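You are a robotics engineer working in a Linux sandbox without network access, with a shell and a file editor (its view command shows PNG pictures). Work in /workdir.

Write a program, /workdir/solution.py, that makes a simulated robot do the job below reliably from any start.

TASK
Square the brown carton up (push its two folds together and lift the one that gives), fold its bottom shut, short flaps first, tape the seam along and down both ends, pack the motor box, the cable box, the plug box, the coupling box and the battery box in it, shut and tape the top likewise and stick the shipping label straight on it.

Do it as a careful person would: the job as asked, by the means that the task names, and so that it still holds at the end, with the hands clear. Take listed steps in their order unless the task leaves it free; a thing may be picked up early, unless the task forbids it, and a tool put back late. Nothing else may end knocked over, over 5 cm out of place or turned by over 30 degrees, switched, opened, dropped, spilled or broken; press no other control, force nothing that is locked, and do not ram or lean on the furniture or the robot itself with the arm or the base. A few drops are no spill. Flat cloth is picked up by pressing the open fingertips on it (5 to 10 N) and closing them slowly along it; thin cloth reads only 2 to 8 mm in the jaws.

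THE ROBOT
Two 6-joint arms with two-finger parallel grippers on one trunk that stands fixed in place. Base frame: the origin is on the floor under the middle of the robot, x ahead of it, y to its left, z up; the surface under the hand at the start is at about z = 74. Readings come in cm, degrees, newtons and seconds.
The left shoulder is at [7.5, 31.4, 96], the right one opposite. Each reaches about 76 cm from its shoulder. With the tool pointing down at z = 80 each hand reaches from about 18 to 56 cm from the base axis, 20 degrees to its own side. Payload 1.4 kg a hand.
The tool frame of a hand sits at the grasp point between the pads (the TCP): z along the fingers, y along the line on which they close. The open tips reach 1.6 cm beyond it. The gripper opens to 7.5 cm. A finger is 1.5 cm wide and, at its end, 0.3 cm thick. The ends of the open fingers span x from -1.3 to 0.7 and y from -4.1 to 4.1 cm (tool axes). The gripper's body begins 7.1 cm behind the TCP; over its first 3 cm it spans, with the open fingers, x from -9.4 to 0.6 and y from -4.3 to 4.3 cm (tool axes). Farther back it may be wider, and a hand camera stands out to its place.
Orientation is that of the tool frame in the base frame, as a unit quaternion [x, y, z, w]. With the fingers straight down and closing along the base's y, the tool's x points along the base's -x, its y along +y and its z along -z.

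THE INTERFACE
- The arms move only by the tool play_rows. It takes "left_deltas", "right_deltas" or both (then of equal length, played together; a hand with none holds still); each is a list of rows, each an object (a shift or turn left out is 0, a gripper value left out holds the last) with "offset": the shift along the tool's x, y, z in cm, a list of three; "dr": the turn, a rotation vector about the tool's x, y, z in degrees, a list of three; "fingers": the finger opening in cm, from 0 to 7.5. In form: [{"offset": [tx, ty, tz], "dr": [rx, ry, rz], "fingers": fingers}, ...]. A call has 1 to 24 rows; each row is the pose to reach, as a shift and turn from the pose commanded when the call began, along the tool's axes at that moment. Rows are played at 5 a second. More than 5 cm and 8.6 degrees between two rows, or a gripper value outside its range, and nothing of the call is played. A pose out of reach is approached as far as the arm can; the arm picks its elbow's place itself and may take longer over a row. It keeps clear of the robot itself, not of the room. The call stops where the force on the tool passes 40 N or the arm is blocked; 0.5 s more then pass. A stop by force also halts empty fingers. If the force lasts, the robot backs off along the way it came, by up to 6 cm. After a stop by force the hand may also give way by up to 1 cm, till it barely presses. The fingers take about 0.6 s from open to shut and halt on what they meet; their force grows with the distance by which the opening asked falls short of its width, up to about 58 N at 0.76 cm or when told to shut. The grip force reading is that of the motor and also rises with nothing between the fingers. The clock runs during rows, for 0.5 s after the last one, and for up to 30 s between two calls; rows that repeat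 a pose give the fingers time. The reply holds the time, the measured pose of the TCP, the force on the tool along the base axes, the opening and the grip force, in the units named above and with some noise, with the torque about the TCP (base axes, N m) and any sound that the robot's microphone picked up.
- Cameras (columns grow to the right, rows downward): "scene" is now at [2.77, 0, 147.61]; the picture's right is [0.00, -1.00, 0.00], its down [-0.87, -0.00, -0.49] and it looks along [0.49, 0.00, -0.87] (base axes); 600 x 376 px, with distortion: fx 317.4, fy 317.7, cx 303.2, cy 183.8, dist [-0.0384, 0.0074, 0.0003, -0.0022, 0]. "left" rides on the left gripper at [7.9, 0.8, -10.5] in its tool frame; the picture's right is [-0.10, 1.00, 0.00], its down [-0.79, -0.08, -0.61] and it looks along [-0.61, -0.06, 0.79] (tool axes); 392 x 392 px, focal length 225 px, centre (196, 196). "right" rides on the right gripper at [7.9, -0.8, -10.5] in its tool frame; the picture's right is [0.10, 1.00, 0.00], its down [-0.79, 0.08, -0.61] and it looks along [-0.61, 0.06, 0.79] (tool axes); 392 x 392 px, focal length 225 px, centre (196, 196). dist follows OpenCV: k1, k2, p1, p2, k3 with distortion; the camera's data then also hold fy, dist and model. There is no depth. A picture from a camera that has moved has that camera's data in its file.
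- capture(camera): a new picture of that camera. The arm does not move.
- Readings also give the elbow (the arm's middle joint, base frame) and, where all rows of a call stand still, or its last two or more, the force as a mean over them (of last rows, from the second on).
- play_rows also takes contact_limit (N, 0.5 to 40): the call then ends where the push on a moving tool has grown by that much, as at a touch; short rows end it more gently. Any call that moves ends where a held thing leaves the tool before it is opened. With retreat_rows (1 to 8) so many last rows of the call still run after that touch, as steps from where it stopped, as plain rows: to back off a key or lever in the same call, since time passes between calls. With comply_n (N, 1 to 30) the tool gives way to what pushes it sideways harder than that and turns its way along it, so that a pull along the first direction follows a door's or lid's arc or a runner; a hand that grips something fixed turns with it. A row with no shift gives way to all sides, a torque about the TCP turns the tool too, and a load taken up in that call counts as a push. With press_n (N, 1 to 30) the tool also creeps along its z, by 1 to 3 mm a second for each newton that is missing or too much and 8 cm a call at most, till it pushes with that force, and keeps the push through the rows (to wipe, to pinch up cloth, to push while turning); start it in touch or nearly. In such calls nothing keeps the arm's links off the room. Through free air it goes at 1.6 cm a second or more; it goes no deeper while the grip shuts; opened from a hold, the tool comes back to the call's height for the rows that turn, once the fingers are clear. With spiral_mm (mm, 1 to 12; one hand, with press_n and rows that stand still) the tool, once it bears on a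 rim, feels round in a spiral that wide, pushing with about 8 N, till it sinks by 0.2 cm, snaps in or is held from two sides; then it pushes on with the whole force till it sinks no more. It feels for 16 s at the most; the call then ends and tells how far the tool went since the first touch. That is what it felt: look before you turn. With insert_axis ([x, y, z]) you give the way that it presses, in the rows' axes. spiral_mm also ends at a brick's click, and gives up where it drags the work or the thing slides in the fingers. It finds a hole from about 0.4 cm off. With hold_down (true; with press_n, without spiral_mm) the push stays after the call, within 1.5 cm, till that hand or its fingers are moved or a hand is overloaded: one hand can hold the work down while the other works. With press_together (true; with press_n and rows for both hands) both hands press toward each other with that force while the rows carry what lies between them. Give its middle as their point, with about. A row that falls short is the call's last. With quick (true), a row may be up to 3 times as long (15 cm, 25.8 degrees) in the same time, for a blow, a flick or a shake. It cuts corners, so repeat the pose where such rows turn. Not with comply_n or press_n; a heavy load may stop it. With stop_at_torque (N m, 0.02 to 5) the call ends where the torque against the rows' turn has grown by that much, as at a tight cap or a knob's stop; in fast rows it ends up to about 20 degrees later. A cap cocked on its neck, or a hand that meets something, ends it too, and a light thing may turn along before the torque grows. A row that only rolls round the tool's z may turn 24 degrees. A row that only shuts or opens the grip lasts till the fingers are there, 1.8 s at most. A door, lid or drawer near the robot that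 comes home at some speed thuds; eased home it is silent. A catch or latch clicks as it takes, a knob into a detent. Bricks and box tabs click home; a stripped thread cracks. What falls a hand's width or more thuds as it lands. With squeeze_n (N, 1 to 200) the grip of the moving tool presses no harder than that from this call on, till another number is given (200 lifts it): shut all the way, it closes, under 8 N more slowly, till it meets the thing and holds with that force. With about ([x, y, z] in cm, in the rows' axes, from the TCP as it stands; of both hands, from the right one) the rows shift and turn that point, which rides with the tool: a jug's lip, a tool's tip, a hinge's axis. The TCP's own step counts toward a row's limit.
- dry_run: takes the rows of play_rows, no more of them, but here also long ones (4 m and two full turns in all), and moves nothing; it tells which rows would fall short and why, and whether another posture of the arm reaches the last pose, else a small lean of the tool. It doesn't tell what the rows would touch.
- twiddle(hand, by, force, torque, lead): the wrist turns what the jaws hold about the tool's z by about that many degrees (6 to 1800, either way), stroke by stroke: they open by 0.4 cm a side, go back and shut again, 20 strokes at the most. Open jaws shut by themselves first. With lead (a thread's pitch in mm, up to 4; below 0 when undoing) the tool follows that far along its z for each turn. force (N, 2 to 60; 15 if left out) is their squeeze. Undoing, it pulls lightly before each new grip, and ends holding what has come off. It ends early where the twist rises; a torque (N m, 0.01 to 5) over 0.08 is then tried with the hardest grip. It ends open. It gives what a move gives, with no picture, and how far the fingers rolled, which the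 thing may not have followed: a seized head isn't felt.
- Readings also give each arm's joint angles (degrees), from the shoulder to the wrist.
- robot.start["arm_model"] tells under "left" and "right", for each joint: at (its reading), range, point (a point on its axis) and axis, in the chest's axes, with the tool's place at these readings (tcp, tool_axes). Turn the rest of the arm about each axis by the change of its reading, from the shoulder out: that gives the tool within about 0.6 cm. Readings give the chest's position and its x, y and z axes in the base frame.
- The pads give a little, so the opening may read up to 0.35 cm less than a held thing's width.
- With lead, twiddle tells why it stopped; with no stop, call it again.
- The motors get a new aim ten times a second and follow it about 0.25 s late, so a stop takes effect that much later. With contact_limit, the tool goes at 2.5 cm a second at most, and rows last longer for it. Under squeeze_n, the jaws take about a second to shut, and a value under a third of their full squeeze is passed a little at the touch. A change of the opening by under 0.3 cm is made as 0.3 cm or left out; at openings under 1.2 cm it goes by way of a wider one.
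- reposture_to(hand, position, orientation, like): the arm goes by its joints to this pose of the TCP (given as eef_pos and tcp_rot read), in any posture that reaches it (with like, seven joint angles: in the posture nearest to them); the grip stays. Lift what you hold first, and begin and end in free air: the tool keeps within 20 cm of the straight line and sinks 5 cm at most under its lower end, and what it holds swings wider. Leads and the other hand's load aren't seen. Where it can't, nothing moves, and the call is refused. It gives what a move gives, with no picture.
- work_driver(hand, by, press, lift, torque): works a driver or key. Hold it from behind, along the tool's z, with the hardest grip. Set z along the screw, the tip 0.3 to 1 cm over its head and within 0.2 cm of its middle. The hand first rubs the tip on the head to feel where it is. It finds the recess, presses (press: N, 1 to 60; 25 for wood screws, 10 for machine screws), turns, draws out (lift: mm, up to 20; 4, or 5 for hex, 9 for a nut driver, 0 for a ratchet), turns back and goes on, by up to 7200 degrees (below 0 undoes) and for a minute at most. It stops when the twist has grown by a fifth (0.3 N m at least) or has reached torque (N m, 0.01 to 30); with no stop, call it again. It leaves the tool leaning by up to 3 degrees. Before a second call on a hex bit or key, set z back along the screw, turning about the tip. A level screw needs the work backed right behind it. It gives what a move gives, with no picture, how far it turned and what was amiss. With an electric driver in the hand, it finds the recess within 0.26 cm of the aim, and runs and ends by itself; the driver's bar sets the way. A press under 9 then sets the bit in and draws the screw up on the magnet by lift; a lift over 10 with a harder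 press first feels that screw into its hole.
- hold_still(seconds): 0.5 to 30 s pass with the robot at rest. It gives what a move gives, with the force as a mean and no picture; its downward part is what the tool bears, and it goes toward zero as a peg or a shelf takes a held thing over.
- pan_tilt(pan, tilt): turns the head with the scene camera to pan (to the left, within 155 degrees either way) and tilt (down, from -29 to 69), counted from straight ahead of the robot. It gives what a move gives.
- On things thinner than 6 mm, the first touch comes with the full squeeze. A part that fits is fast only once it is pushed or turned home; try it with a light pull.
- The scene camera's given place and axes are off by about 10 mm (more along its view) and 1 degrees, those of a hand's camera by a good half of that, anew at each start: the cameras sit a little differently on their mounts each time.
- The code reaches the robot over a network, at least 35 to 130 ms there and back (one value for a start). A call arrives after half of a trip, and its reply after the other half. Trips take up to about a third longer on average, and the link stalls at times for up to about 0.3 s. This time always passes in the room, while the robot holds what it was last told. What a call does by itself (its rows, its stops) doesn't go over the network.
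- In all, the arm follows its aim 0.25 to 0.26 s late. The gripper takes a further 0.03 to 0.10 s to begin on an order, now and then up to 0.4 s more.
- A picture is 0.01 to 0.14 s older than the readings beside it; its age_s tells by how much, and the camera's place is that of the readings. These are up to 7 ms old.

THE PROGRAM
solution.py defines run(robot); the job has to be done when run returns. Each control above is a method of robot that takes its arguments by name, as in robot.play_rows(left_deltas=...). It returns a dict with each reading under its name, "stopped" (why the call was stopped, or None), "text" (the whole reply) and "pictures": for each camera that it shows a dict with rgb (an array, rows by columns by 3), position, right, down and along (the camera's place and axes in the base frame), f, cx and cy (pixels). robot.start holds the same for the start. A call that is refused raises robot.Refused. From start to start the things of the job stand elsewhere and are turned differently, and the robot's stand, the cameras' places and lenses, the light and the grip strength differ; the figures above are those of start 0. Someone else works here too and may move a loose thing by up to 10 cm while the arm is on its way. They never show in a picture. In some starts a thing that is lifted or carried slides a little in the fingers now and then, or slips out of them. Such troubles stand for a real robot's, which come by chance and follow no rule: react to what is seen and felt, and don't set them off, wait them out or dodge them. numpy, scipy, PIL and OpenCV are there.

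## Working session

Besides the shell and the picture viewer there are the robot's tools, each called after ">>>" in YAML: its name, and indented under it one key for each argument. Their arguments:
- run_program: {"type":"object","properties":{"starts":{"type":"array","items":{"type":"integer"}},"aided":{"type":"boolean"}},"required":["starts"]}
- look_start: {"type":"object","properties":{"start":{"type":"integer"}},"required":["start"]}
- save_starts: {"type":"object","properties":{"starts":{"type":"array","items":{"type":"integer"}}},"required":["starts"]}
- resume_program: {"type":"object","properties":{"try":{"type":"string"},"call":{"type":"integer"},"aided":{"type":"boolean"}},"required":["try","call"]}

Start 0 reads:
time_s: 0.0
left_eef_pos: [23.18, 50.08, 95.65]
left_tcp_rot: [-0.007, 1.0, 0.004, -0.004]
left_force: [0.0, -1.2, 0.1]
left_wrist_torque: [0.02, -0.01, -0.03]
left_opening: 7.5
left_grip_force: 0.1
left_joint angles: [-42.7, 5.3, 0.0, 104.5, 70.2, 90.7, -41.9]
left_elbow: [9.31, 33.01, 122.28]
right_eef_pos: [31.51, -10.17, 95.83]
right_tcp_rot: [-0.008, 1.0, 0.006, -0.004]
right_force: [-0.1, 0.3, 0.0]
right_wrist_torque: [0.01, -0.03, -0.02]
right_opening: 7.5
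right_grip_force: 0.1
right_joint angles: [33.3, 19.4, 0.0, 86.9, 73.8, 89.2, 32.4]
right_elbow: [15.02, -24.1, 120.89]
chest position: [-0.0, 0.01, 96.01]
chest axes: [[1.0, 0.0, 0.0], [0.0, 1.0, 0.0], [0.0, 0.0, 1.0]]
head pan, tilt: [0.0, 60.3]
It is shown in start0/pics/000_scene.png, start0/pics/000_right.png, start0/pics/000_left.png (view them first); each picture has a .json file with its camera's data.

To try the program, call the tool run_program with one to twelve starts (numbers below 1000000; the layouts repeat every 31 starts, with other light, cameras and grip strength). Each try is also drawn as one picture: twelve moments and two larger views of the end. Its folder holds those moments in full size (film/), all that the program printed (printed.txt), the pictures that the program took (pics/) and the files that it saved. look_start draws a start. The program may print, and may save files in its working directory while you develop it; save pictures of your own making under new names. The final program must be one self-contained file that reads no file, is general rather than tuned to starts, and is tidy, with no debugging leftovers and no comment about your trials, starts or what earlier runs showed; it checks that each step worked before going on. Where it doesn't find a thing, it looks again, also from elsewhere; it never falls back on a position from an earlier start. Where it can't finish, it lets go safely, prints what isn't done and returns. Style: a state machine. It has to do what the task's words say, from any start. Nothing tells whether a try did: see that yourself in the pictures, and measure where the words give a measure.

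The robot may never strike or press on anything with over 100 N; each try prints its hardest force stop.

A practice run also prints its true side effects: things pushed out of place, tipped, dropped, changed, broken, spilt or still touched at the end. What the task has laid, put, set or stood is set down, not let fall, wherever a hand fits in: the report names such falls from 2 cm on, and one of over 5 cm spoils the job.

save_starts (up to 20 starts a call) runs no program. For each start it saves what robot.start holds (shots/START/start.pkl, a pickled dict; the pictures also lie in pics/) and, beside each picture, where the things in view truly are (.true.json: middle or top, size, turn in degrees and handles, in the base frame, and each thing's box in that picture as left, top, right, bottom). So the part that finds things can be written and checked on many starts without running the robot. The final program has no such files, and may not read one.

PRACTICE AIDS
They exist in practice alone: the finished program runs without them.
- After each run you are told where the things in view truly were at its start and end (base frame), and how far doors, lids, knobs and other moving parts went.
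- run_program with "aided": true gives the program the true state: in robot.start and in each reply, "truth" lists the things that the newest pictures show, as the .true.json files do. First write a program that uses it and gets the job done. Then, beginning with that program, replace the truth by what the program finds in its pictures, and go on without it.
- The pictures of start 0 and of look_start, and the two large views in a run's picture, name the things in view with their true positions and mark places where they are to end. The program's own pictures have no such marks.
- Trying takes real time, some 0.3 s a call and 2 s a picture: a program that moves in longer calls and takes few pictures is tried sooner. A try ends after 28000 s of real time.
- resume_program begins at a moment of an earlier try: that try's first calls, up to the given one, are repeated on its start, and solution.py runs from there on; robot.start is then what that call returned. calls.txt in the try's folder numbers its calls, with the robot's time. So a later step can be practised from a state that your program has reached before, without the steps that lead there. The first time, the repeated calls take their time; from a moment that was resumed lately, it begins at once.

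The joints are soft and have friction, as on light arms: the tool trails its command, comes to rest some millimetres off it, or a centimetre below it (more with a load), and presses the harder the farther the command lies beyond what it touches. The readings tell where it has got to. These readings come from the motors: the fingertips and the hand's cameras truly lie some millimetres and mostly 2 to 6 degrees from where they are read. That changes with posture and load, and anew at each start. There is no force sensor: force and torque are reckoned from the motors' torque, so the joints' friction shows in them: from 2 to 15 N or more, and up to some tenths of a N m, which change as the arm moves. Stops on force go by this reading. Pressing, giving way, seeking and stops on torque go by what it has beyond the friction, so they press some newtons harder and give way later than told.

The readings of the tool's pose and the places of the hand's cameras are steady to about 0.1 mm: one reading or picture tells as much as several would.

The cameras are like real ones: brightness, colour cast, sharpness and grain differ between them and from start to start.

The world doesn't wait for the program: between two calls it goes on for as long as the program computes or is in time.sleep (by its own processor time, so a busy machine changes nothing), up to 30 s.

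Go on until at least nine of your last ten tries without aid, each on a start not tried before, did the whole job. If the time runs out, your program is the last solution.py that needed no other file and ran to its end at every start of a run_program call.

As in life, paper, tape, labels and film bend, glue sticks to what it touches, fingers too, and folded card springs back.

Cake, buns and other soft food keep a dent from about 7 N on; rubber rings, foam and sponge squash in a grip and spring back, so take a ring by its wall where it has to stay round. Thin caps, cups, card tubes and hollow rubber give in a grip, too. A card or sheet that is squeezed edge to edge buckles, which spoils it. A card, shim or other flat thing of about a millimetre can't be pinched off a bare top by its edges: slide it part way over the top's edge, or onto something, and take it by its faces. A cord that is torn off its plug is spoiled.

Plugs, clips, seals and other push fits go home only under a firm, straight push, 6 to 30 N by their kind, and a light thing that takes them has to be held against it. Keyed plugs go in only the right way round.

```bash
cd /workdir; ls -laR . | head -50; cat start0/pics/*.json; nproc; free -g; python3 --version; pip list 2>/dev/null
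```

```text
.:
total 16
drwxr-xr-x  4 agent agent 4096 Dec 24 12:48 .
drwxr-xr-x 22 root  root  4096 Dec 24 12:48 ..
drwxr-xr-x  2 agent agent 4096 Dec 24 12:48 pics
drwxr-xr-x  3 agent agent 4096 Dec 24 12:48 start0

./pics:
total 8
drwxr-xr-x 2 agent agent 4096 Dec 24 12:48 .
drwxr-xr-x 4 agent agent 4096 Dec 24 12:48 ..

./start0:
total 12
drwxr-xr-x 3 agent agent 4096 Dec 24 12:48 .
drwxr-xr-x 4 agent agent 4096 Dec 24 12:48 ..
drwxr-xr-x 2 agent agent 4096 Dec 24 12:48 pics

./start0/pics:
total 784
drwxr-xr-x 2 agent agent   4096 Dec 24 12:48 .
drwxr-xr-x 3 agent agent   4096 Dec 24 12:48 ..
-rw-r--r-- 1 agent agent    197 Jan  1  1970 000_left.json
-rw-r--r-- 1 agent agent 218232 Jan  1  1970 000_left.png
-rw-r--r-- 1 agent agent    194 Jan  1  1970 000_right.json
-rw-r--r-- 1 agent agent 222172 Jan  1  1970 000_right.png
-rw-r--r-- 1 agent agent    267 Jan  1  1970 000_scene.json
-rw-r--r-- 1 agent agent 331885 Jan  1  1970 000_scene.png
{"position": [15.41, 50.68, 106.21], "right": [0.0837, 0.9965, 0.0068], "down": [0.7938, -0.0708, 0.6041], "along": [0.6024, -0.0452, -0.7969], "f": 225.4, "cx": 196.0, "cy": 196.0, "age_s": 0.024}{"position": [23.76, -11.16, 106.37], "right": [-0.1125, 0.9935, 0.011], "down": [0.7914, 0.083, 0.6057], "along": [0.6009, 0.0769, -0.7957], "f": 225.4, "cx": 196.0, "cy": 196.0, "age_s": 0.05}{"position": [2.77, 0.0, 147.61], "right": [0.0001, -1.0, 0.0], "down": [-0.8689, -0.0001, -0.495], "along": [0.495, 0.0001, -0.8689], "f": 317.4, "cx": 303.2, "cy": 183.8, "fy": 317.7, "dist": [-0.0384, 0.0074, 0.0003, -0.0022, 0], "model": "radial", "age_s": 0.028}2
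               total        used        free      shared  buff/cache   available
Mem:               3           0           3           0           0           3
Swap:              0           0           0
Python 3.13.15
```

View /workdir/start0/pics/000_scene.png

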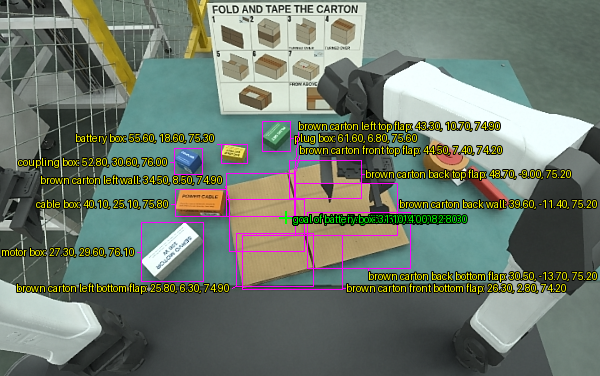

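View /workdir/start0/pics/000_right.png

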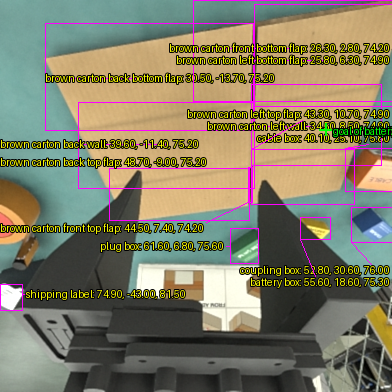

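View /workdir/start0/pics/000_left.png

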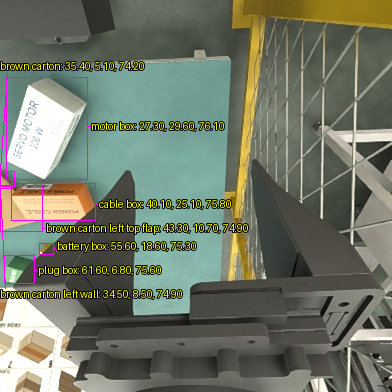

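>>> save_starts:
  starts: [0,1,2,3,4,5,6,7,8,9,10,11,12,13,14,15,16,17,18,19]

```text
shots/0: start.pkl, pics/000_scene.true.json, pics/000_right.true.json, pics/000_left.true.json
shots/1: start.pkl, pics/000_scene.true.json, pics/000_right.true.json, pics/000_left.true.json
shots/2: start.pkl, pics/000_scene.true.json, pics/000_right.true.json, pics/000_left.true.json
shots/3: start.pkl, pics/000_scene.true.json, pics/000_right.true.json, pics/000_left.true.json
shots/4: start.pkl, pics/000_scene.true.json, pics/000_right.true.json, pics/000_left.true.json
shots/5: start.pkl, pics/000_scene.true.json, pics/000_right.true.json, pics/000_left.true.json
shots/6: start.pkl, pics/000_scene.true.json, pics/000_right.true.json, pics/000_left.true.json
shots/7: start.pkl, pics/000_scene.true.json, pics/000_right.true.json, pics/000_left.true.json
shots/8: start.pkl, pics/000_scene.true.json, pics/000_right.true.json, pics/000_left.true.json
shots/9: start.pkl, pics/000_scene.true.json, pics/000_right.true.json, pics/000_left.true.json
shots/10: start.pkl, pics/000_scene.true.json, pics/000_right.true.json, pics/000_left.true.json
shots/11: start.pkl, pics/000_scene.true.json, pics/000_right.true.json, pics/000_left.true.json
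shots/12: start.pkl, pics/000_scene.true.json, pics/000_right.true.json, pics/000_left.true.json
shots/13: start.pkl, pics/000_scene.true.json, pics/000_right.true.json, pics/000_left.true.json
shots/14: start.pkl, pics/000_scene.true.json, pics/000_right.true.json, pics/000_left.true.json
shots/15: start.pkl, pics/000_scene.true.json, pics/000_right.true.json, pics/000_left.true.json
shots/16: start.pkl, pics/000_scene.true.json, pics/000_right.true.json, pics/000_left.true.json
shots/17: start.pkl, pics/000_scene.true.json, pics/000_right.true.json, pics/000_left.true.json
shots/18: start.pkl, pics/000_scene.true.json, pics/000_right.true.json, pics/000_left.true.json
shots/19: start.pkl, pics/000_scene.true.json, pics/000_right.true.json, pics/000_left.true.json
```

>>> look_start:
  start: 1

```text
time_s: 0.0
left_eef_pos: [23.05, 60.24, 95.8]
left_tcp_rot: [-0.008, 1.0, 0.007, -0.001]
left_force: [-1.3, -0.2, -0.4]
left_wrist_torque: [0.03, 0.02, -0.02]
left_opening: 7.51
left_grip_force: 0.0
left_joint angles: [-54.5, 21.5, 0.0, 84.0, 74.0, 90.5, -53.6]
left_elbow: [12.8, 39.5, 120.6]
right_eef_pos: [26.97, -3.48, 95.77]
right_tcp_rot: [-0.01, 1.0, -0.003, 0.003]
right_force: [0.1, -0.2, 0.0]
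right_wrist_torque: [-0.01, 0.01, 0.02]
right_opening: 7.51
right_grip_force: 0.2
right_joint angles: [46.5, 21.2, 0.0, 84.3, 74.5, 90.4, 45.5]
right_elbow: [14.01, -21.6, 120.61]
chest position: [-0.01, -0.02, 96.0]
chest axes: [[1.0, -0.0002, 0.0], [0.0002, 1.0, 0.0], [0.0, 0.0, 1.0]]
head pan, tilt: [9.0, 58.1]
pictures: runs/002_start1/pics/000_scene.png, runs/002_start1/pics/000_right.png, runs/002_start1/pics/000_left.png
```

```bash
cd /workdir; ls shots/0 shots/0/pics; cat shots/0/pics/000_scene.true.json; echo; cat shots/0/pics/000_right.true.json; python3 -c "
import pickle
d=pickle.load(open('shots/0/start.pkl','rb'))
for k,v in d.items():
    if k!='pictures': print(k, repr(v))
    else:
        for c,p in v.items(): print(c,{a:(b if a!='rgb' else b.shape) for a,b in p.items()})
"; python3 -c "import numpy, scipy, cv2, PIL; print(numpy.__version__, scipy.__version__, cv2.__version__, PIL.__version__)"; python3 -c "import mujoco"; python3 -c "import matplotlib"; which gcc g++ cc
```

```text
shots/0:
pics
start.pkl

shots/0/pics:
000_left.json
000_left.png
000_left.true.json
000_right.json
000_right.png
000_right.true.json
000_scene.json
000_scene.png
000_scene.true.json
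{"time_s": 0.0, "things": [{"name": "brown carton", "centre": [35.4, 5.1, 74.2], "size": [24.0, 10.1, 0.4], "yaw": -76.0, "tilt": 0, "foot_top_z": [74.0, 74.3]}, {"name": "motor box", "centre": [27.3, 29.6, 76.1], "size": [12.5, 5.2, 4.3], "yaw": 139.0, "tilt": 0, "foot_top_z": [74.0, 78.3], "box": [141, 222, 203, 281]}, {"name": "brown carton inside", "top": [31.1, 4.0, 82.8], "size": [22.8, 15.8], "yaw": -76.0}, {"name": "cable box", "centre": [40.1, 25.1, 75.8], "size": [11.0, 5.5, 3.6], "yaw": -92.0, "tilt": 0, "foot_top_z": [74.0, 77.6], "box": [175, 189, 226, 216]}, {"name": "plug box", "centre": [61.6, 6.8, 75.6], "size": [7.0, 4.8, 3.2], "yaw": 144.0, "tilt": 0, "foot_top_z": [74.0, 77.2], "box": [262, 121, 290, 151]}, {"name": "coupling box", "centre": [52.8, 30.6, 76.0], "size": [5.2, 4.2, 4.0], "yaw": -119.0, "tilt": 0, "foot_top_z": [74.0, 78.0], "box": [174, 148, 202, 174]}, {"name": "battery box", "centre": [55.6, 18.6, 75.3], "size": [6.0, 3.4, 2.6], "yaw": 78.0, "tilt": 0, "foot_top_z": [74.0, 76.6], "box": [221, 144, 247, 163]}, {"name": "shipping label", "centre": [74.9, -43.0, 81.5], "size": [7.6, 11.4, 0.0], "yaw": -65.0, "tilt": 0, "foot_top_z": [81.4, 81.6]}, {"name": "brown carton back bottom flap", "centre": [30.5, -13.7, 75.2], "handles": [[28.1, -18.3, 75.2]], "moves": "turns", "axis": [0.25, -0.97, 0.0], "pivot": [34.7, -12.6, 75.2], "now": 0.0, "shut_open": [90.0, 0.0], "box": [307, 212, 410, 268]}, {"name": "brown carton back wall", "centre": [39.6, -11.4, 75.2], "moves": "turns", "axis": [-0.97, -0.25, 0.0], "pivot": [42.6, -23.0, 75.0], "now": 178.0, "shut_open": [90.0, 0.0], "box": [295, 183, 397, 235]}, {"name": "brown carton front bottom flap", "centre": [26.3, 2.8, 74.2], "handles": [[22.0, 5.7, 74.2]], "moves": "turns", "axis": [-0.25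, 0.97, 0.0], "pivot": [30.5, 3.9, 74.2], "now": 0.0, "shut_open": [90.0, 0.0], "box": [242, 235, 342, 289]}, {"name": "brown carton left bottom flap", "centre": [25.8, 6.3, 74.9], "handles": [[23.1, 2.8, 75.0]], "moves": "turns", "axis": [0.25, -0.97, 0.03], "pivot": [30.0, 7.4, 74.9], "now": 0.0, "shut_open": [90.0, 0.0], "box": [236, 233, 313, 286]}, {"name": "brown carton back top flap", "centre": [48.7, -9.0, 75.2], "handles": [[52.1, -8.2, 75.2]], "moves": "turns", "axis": [-0.25, 0.97, 0.0], "pivot": [44.5, -10.1, 75.2], "now": 0.0, "shut_open": [90.0, 0.0], "box": [289, 160, 361, 198]}, {"name": "brown carton left wall", "centre": [34.5, 8.5, 74.9], "moves": "turns", "axis": [-0.97, -0.25, 0.0], "pivot": [36.6, 0.3, 75.0], "now": 2.0, "shut_open": [90.0, 0.0], "box": [229, 199, 304, 251]}, {"name": "brown carton front top flap", "centre": [44.5, 7.4, 74.2], "handles": [[47.9, 8.3, 74.2]], "moves": "turns", "axis": [0.25, -0.97, 0.0], "pivot": [40.3, 6.4, 74.2], "now": 0.0, "shut_open": [90.0, 0.0], "box": [226, 173, 295, 199]}, {"name": "brown carton left top flap", "centre": [43.3, 10.7, 74.9], "handles": [[46.6, 11.6, 74.9]], "moves": "turns", "axis": [-0.25, 0.97, -0.03], "pivot": [39.1, 9.7, 74.9], "now": 0.0, "shut_open": [90.0, 0.0], "box": [226, 173, 294, 216]}]}
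{"time_s": 0.0, "things": [{"name": "brown carton", "centre": [35.4, 5.1, 74.2], "size": [24.0, 10.1, 0.4], "yaw": -76.0, "tilt": 0, "foot_top_z": [74.0, 74.3]}, {"name": "motor box", "centre": [27.3, 29.6, 76.1], "size": [12.5, 5.2, 4.3], "yaw": 139.0, "tilt": 0, "foot_top_z": [74.0, 78.3]}, {"name": "brown carton inside", "top": [31.1, 4.0, 82.8], "size": [22.8, 15.8], "yaw": -76.0}, {"name": "cable box", "centre": [40.1, 25.1, 75.8], "size": [11.0, 5.5, 3.6], "yaw": -92.0, "tilt": 0, "foot_top_z": [74.0, 77.6], "box": [345, 148, 392, 191]}, {"name": "plug box", "centre": [61.6, 6.8, 75.6], "size": [7.0, 4.8, 3.2], "yaw": 144.0, "tilt": 0, "foot_top_z": [74.0, 77.2], "box": [230, 228, 258, 263]}, {"name": "coupling box", "centre": [52.8, 30.6, 76.0], "size": [5.2, 4.2, 4.0], "yaw": -119.0, "tilt": 0, "foot_top_z": [74.0, 78.0], "box": [351, 207, 392, 242]}, {"name": "battery box", "centre": [55.6, 18.6, 75.3], "size": [6.0, 3.4, 2.6], "yaw": 78.0, "tilt": 0, "foot_top_z": [74.0, 76.6], "box": [300, 217, 330, 239]}, {"name": "shipping label", "centre": [74.9, -43.0, 81.5], "size": [7.6, 11.4, 0.0], "yaw": -65.0, "tilt": 0, "foot_top_z": [81.4, 81.6], "box": [0, 284, 22, 310]}, {"name": "brown carton back bottom flap", "centre": [30.5, -13.7, 75.2], "handles": [[28.1, -18.3, 75.2]], "moves": "turns", "axis": [0.25, -0.97, 0.0], "pivot": [34.7, -12.6, 75.2], "now": 0.0, "shut_open": [90.0, 0.0], "box": [45, 23, 253, 130]}, {"name": "brown carton back wall", "centre": [39.6, -11.4, 75.2], "moves": "turns", "axis": [-0.97, -0.25, 0.0], "pivot": [42.6, -23.0, 75.0], "now": 178.0, "shut_open": [90.0, 0.0], "box": [78, 102, 254, 188]}, {"name": "brown carton front bottom flap", "centre": [26.3, 2.8, 74.2], "handles": [[22.0, 5.7, 74.2]], "moves": "turns", "axis": [-0.25, 0.97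, 0.0], "pivot": [30.5, 3.9, 74.2], "now": 0.0, "shut_open": [90.0, 0.0], "box": [193, 0, 392, 101]}, {"name": "brown carton left bottom flap", "centre": [25.8, 6.3, 74.9], "handles": [[23.1, 2.8, 75.0]], "moves": "turns", "axis": [0.25, -0.97, 0.03], "pivot": [30.0, 7.4, 74.9], "now": 0.0, "shut_open": [90.0, 0.0], "box": [254, 4, 392, 106]}, {"name": "brown carton back top flap", "centre": [48.7, -9.0, 75.2], "handles": [[52.1, -8.2, 75.2]], "moves": "turns", "axis": [-0.25, 0.97, 0.0], "pivot": [44.5, -10.1, 75.2], "now": 0.0, "shut_open": [90.0, 0.0], "box": [109, 168, 249, 220]}, {"name": "brown carton left wall", "centre": [34.5, 8.5, 74.9], "moves": "turns", "axis": [-0.97, -0.25, 0.0], "pivot": [36.6, 0.3, 75.0], "now": 2.0, "shut_open": [90.0, 0.0], "box": [251, 84, 381, 165]}, {"name": "brown carton front top flap", "centre": [44.5, 7.4, 74.2], "handles": [[47.9, 8.3, 74.2]], "moves": "turns", "axis": [0.25, -0.97, 0.0], "pivot": [40.3, 6.4, 74.2], "now": 0.0, "shut_open": [90.0, 0.0], "box": [248, 167, 252, 202]}, {"name": "brown carton left top flap", "centre": [43.3, 10.7, 74.9], "handles": [[46.6, 11.6, 74.9]], "moves": "turns", "axis": [-0.25, 0.97, -0.03], "pivot": [39.1, 9.7, 74.9], "now": 0.0, "shut_open": [90.0, 0.0], "box": [251, 149, 354, 204]}]}stopped None
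text 'time_s: 0.0\nleft_eef_pos: [23.18, 50.08, 95.65]\nleft_tcp_rot: [-0.007, 1.0, 0.004, -0.004]\nleft_force: [0.0, -1.2, 0.1]\nleft_wrist_torque: [0.02, -0.01, -0.03]\nleft_opening: 7.5\nleft_grip_force: 0.1\nleft_joint angles: [-42.7, 5.3, 0.0, 104.5, 70.2, 90.7, -41.9]\nleft_elbow: [9.31, 33.01, 122.28]\nright_eef_pos: [31.51, -10.17, 95.83]\nright_tcp_rot: [-0.008, 1.0, 0.006, -0.004]\nright_force: [-0.1, 0.3, 0.0]\nright_wrist_torque: [0.01, -0.03, -0.02]\nright_opening: 7.5\nright_grip_force: 0.1\nright_joint angles: [33.3, 19.4, 0.0, 86.9, 73.8, 89.2, 32.4]\nright_elbow: [15.02, -24.1, 120.89]\nchest position: [-0.0, 0.01, 96.01]\nchest axes: [[1.0, 0.0, 0.0], [0.0, 1.0, 0.0], [0.0, 0.0, 1.0]]\nhead pan, tilt: [0.0, 60.3]'
time_s 0.0
left_eef_pos [23.18, 50.08, 95.65]
left_tcp_rot [-0.007, 1.0, 0.004, -0.004]
left_force [0.0, -1.2, 0.1]
left_wrist_torque [0.02, -0.01, -0.03]
left_opening 7.5
left_grip_force 0.1
left_joint angles [-42.7, 5.3, 0.0, 104.5, 70.2, 90.7, -41.9]
left_elbow [9.31, 33.01, 122.28]
right_eef_pos [31.51, -10.17, 95.83]
right_tcp_rot [-0.008, 1.0, 0.006, -0.004]
right_force [-0.1, 0.3, 0.0]
right_wrist_torque [0.01, -0.03, -0.02]
right_opening 7.5
right_grip_force 0.1
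right_joint angles [33.3, 19.4, 0.0, 86.9, 73.8, 89.2, 32.4]
right_elbow [15.02, -24.1, 120.89]
chest position [-0.0, 0.01, 96.01]
chest axes [[1.0, 0.0, 0.0], [0.0, 1.0, 0.0], [0.0, 0.0, 1.0]]
head pan, tilt [0.0, 60.3]
scene {'position': array([  2.77,   0.  , 147.61]), 'right': array([ 1.e-04, -1.e+00,  0.e+00]), 'down': array([-8.689e-01, -1.000e-04, -4.950e-01]), 'along': array([ 4.950e-01,  1.000e-04, -8.689e-01]), 'f': 317.4, 'cx': 303.2, 'cy': 183.8, 'fy': 317.7, 'dist': array([-0.0384,  0.0074,  0.0003, -0.0022,  0.    ]), 'model': 'radial', 'age_s': 0.028, 'rgb': (376, 600, 3)}
right {'position': array([ 23.76, -11.16, 106.37]), 'right': array([-0.1125,  0.9935,  0.011 ]), 'down': array([0.7914, 0.083 , 0.6057]), 'along': array([ 0.6009,  0.0769, -0.7957]), 'f': 225.4, 'cx': 196.0, 'cy': 196.0, 'age_s': 0.05, 'rgb': (392, 392, 3)}
left {'position': array([ 15.41,  50.68, 106.21]), 'right': array([0.0837, 0.9965, 0.0068]), 'down': array([ 0.7938, -0.0708,  0.6041]), 'along': array([ 0.6024, -0.0452, -0.7969]), 'f': 225.4, 'cx': 196.0, 'cy': 196.0, 'age_s': 0.024, 'rgb': (392, 392, 3)}
arm_model {'left': {'at': [-42.66, 5.35, 0.0, 104.46, 70.22, 90.71, -41.87], 'range': [[-148.0, 173.0], [-88.0, 118.0], [0.0, 0.0], [2.0, 175.0], [-88.0, 88.0], [2.0, 178.0], [-118.0, 118.0]], 'point': [[6.0, 30.0, -4.09], [7.47, 31.35, 0.0], [7.47, 31.35, 0.0], [9.28, 33.02, 26.29], [27.73, 50.02, 23.63], [30.63, 52.69, 16.22], [27.69, 50.05, 12.7]], 'axis': [[0.0, 0.0, -1.0], [-0.6776, 0.7354, 0.0], [0.0, 0.0, 0.0], [-0.6776, 0.7354, 0.0], [-0.6776, 0.7354, 0.0], [0.7354, 0.6776, -0.0005], [0.0087, -0.0088, 0.9999]], 'slides': [False, False, False, False, False, False, False], 'tcp': [23.18, 50.1, -0.36], 'tool_axes': [[-0.9999, -0.0139, 0.0086], [-0.0138, 0.9999, 0.0089], [-0.0087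, 0.0088, -0.9999]]}, 'right': {'at': [33.26, 19.37, 0.0, 86.88, 73.8, 89.18, 32.38], 'range': [[-148.0, 173.0], [-88.0, 118.0], [0.0, 0.0], [2.0, 175.0], [-88.0, 88.0], [2.0, 178.0], [-118.0, 118.0]], 'point': [[6.0, -30.0, -4.09], [7.67, -28.9, 0.0], [7.67, -28.9, 0.0], [14.99, -24.1, 24.91], [36.06, -10.28, 23.81], [39.36, -8.12, 16.41], [36.03, -10.24, 12.88]], 'axis': [[0.0, 0.0, 1.0], [-0.5484, 0.8362, 0.0], [0.0, 0.0, 0.0], [-0.5484, 0.8362, 0.0], [-0.5484, 0.8362, 0.0], [-0.8362, -0.5484, 0.001], [-0.0086, 0.0114, -0.9999]], 'slides': [False, False, False, False, False, False, False], 'tcp': [31.52, -10.16, -0.18], 'tool_axes': [[-0.9998, -0.0154, 0.0085], [-0.0153, 0.9998, 0.0115], [-0.0086, 0.0114, -0.9999]]}}
2.3.5 1.16.1 4.12.0 12.3.0Traceback (most recent call last):
  File "<string>", line 1, in <module>
    import matplotlib
ModuleNotFoundError: No module named 'matplotlib'
which: no gcc in (/usr/local/sbin:/usr/local/bin:/usr/sbin:/usr/bin:/sbin:/bin)
which: no g++ in (/usr/local/sbin:/usr/local/bin:/usr/sbin:/usr/bin:/sbin:/bin)
which: no cc in (/usr/local/sbin:/usr/local/bin:/usr/sbin:/usr/bin:/sbin:/bin)
```

View /workdir/runs/002_start1/pics/000_scene.png

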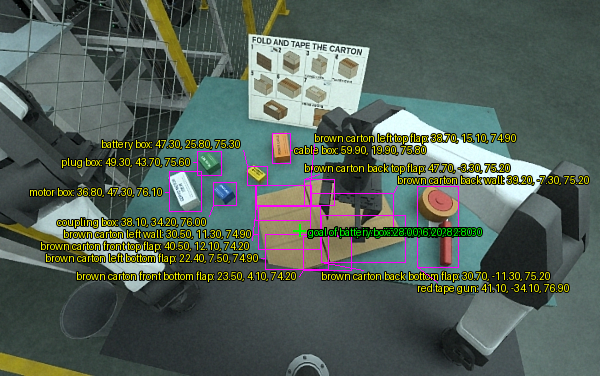

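```bash
cd /workdir; python3 -c "import mujoco; print(mujoco.__version__)"; python3 -c "
import importlib.metadata as m
print(sorted((d.metadata['Name'],d.version) for d in m.distributions()))"
mkdir -p view; python3 -c "
import pickle, numpy as np
from PIL import Image
ims=[pickle.load(open(f'shots/{i}/start.pkl','rb'))['pictures']['scene']['rgb'] for i in range(12)]
rows=[np.hstack(ims[i*3:i*3+3]) for i in range(4)]
Image.fromarray(np.vstack(rows)).save('view/a.png')
"
```

```text
3.10.0
[('PyOpenGL', '3.1.10'), ('absl-py', '2.2.2'), ('etils', '1.12.0'), ('fsspec', '2024.12.0'), ('glfw', '2.10.0'), ('importlib_resources', '6.4.4'), ('mujoco', '3.10.0'), ('numpy', '2.3.5'), ('opencv-python-headless', '4.12.0.88'), ('pillow', '12.3.0'), ('scipy', '1.16.1'), ('typing_extensions', '4.15.0'), ('zipp', '3.21.0')]
```

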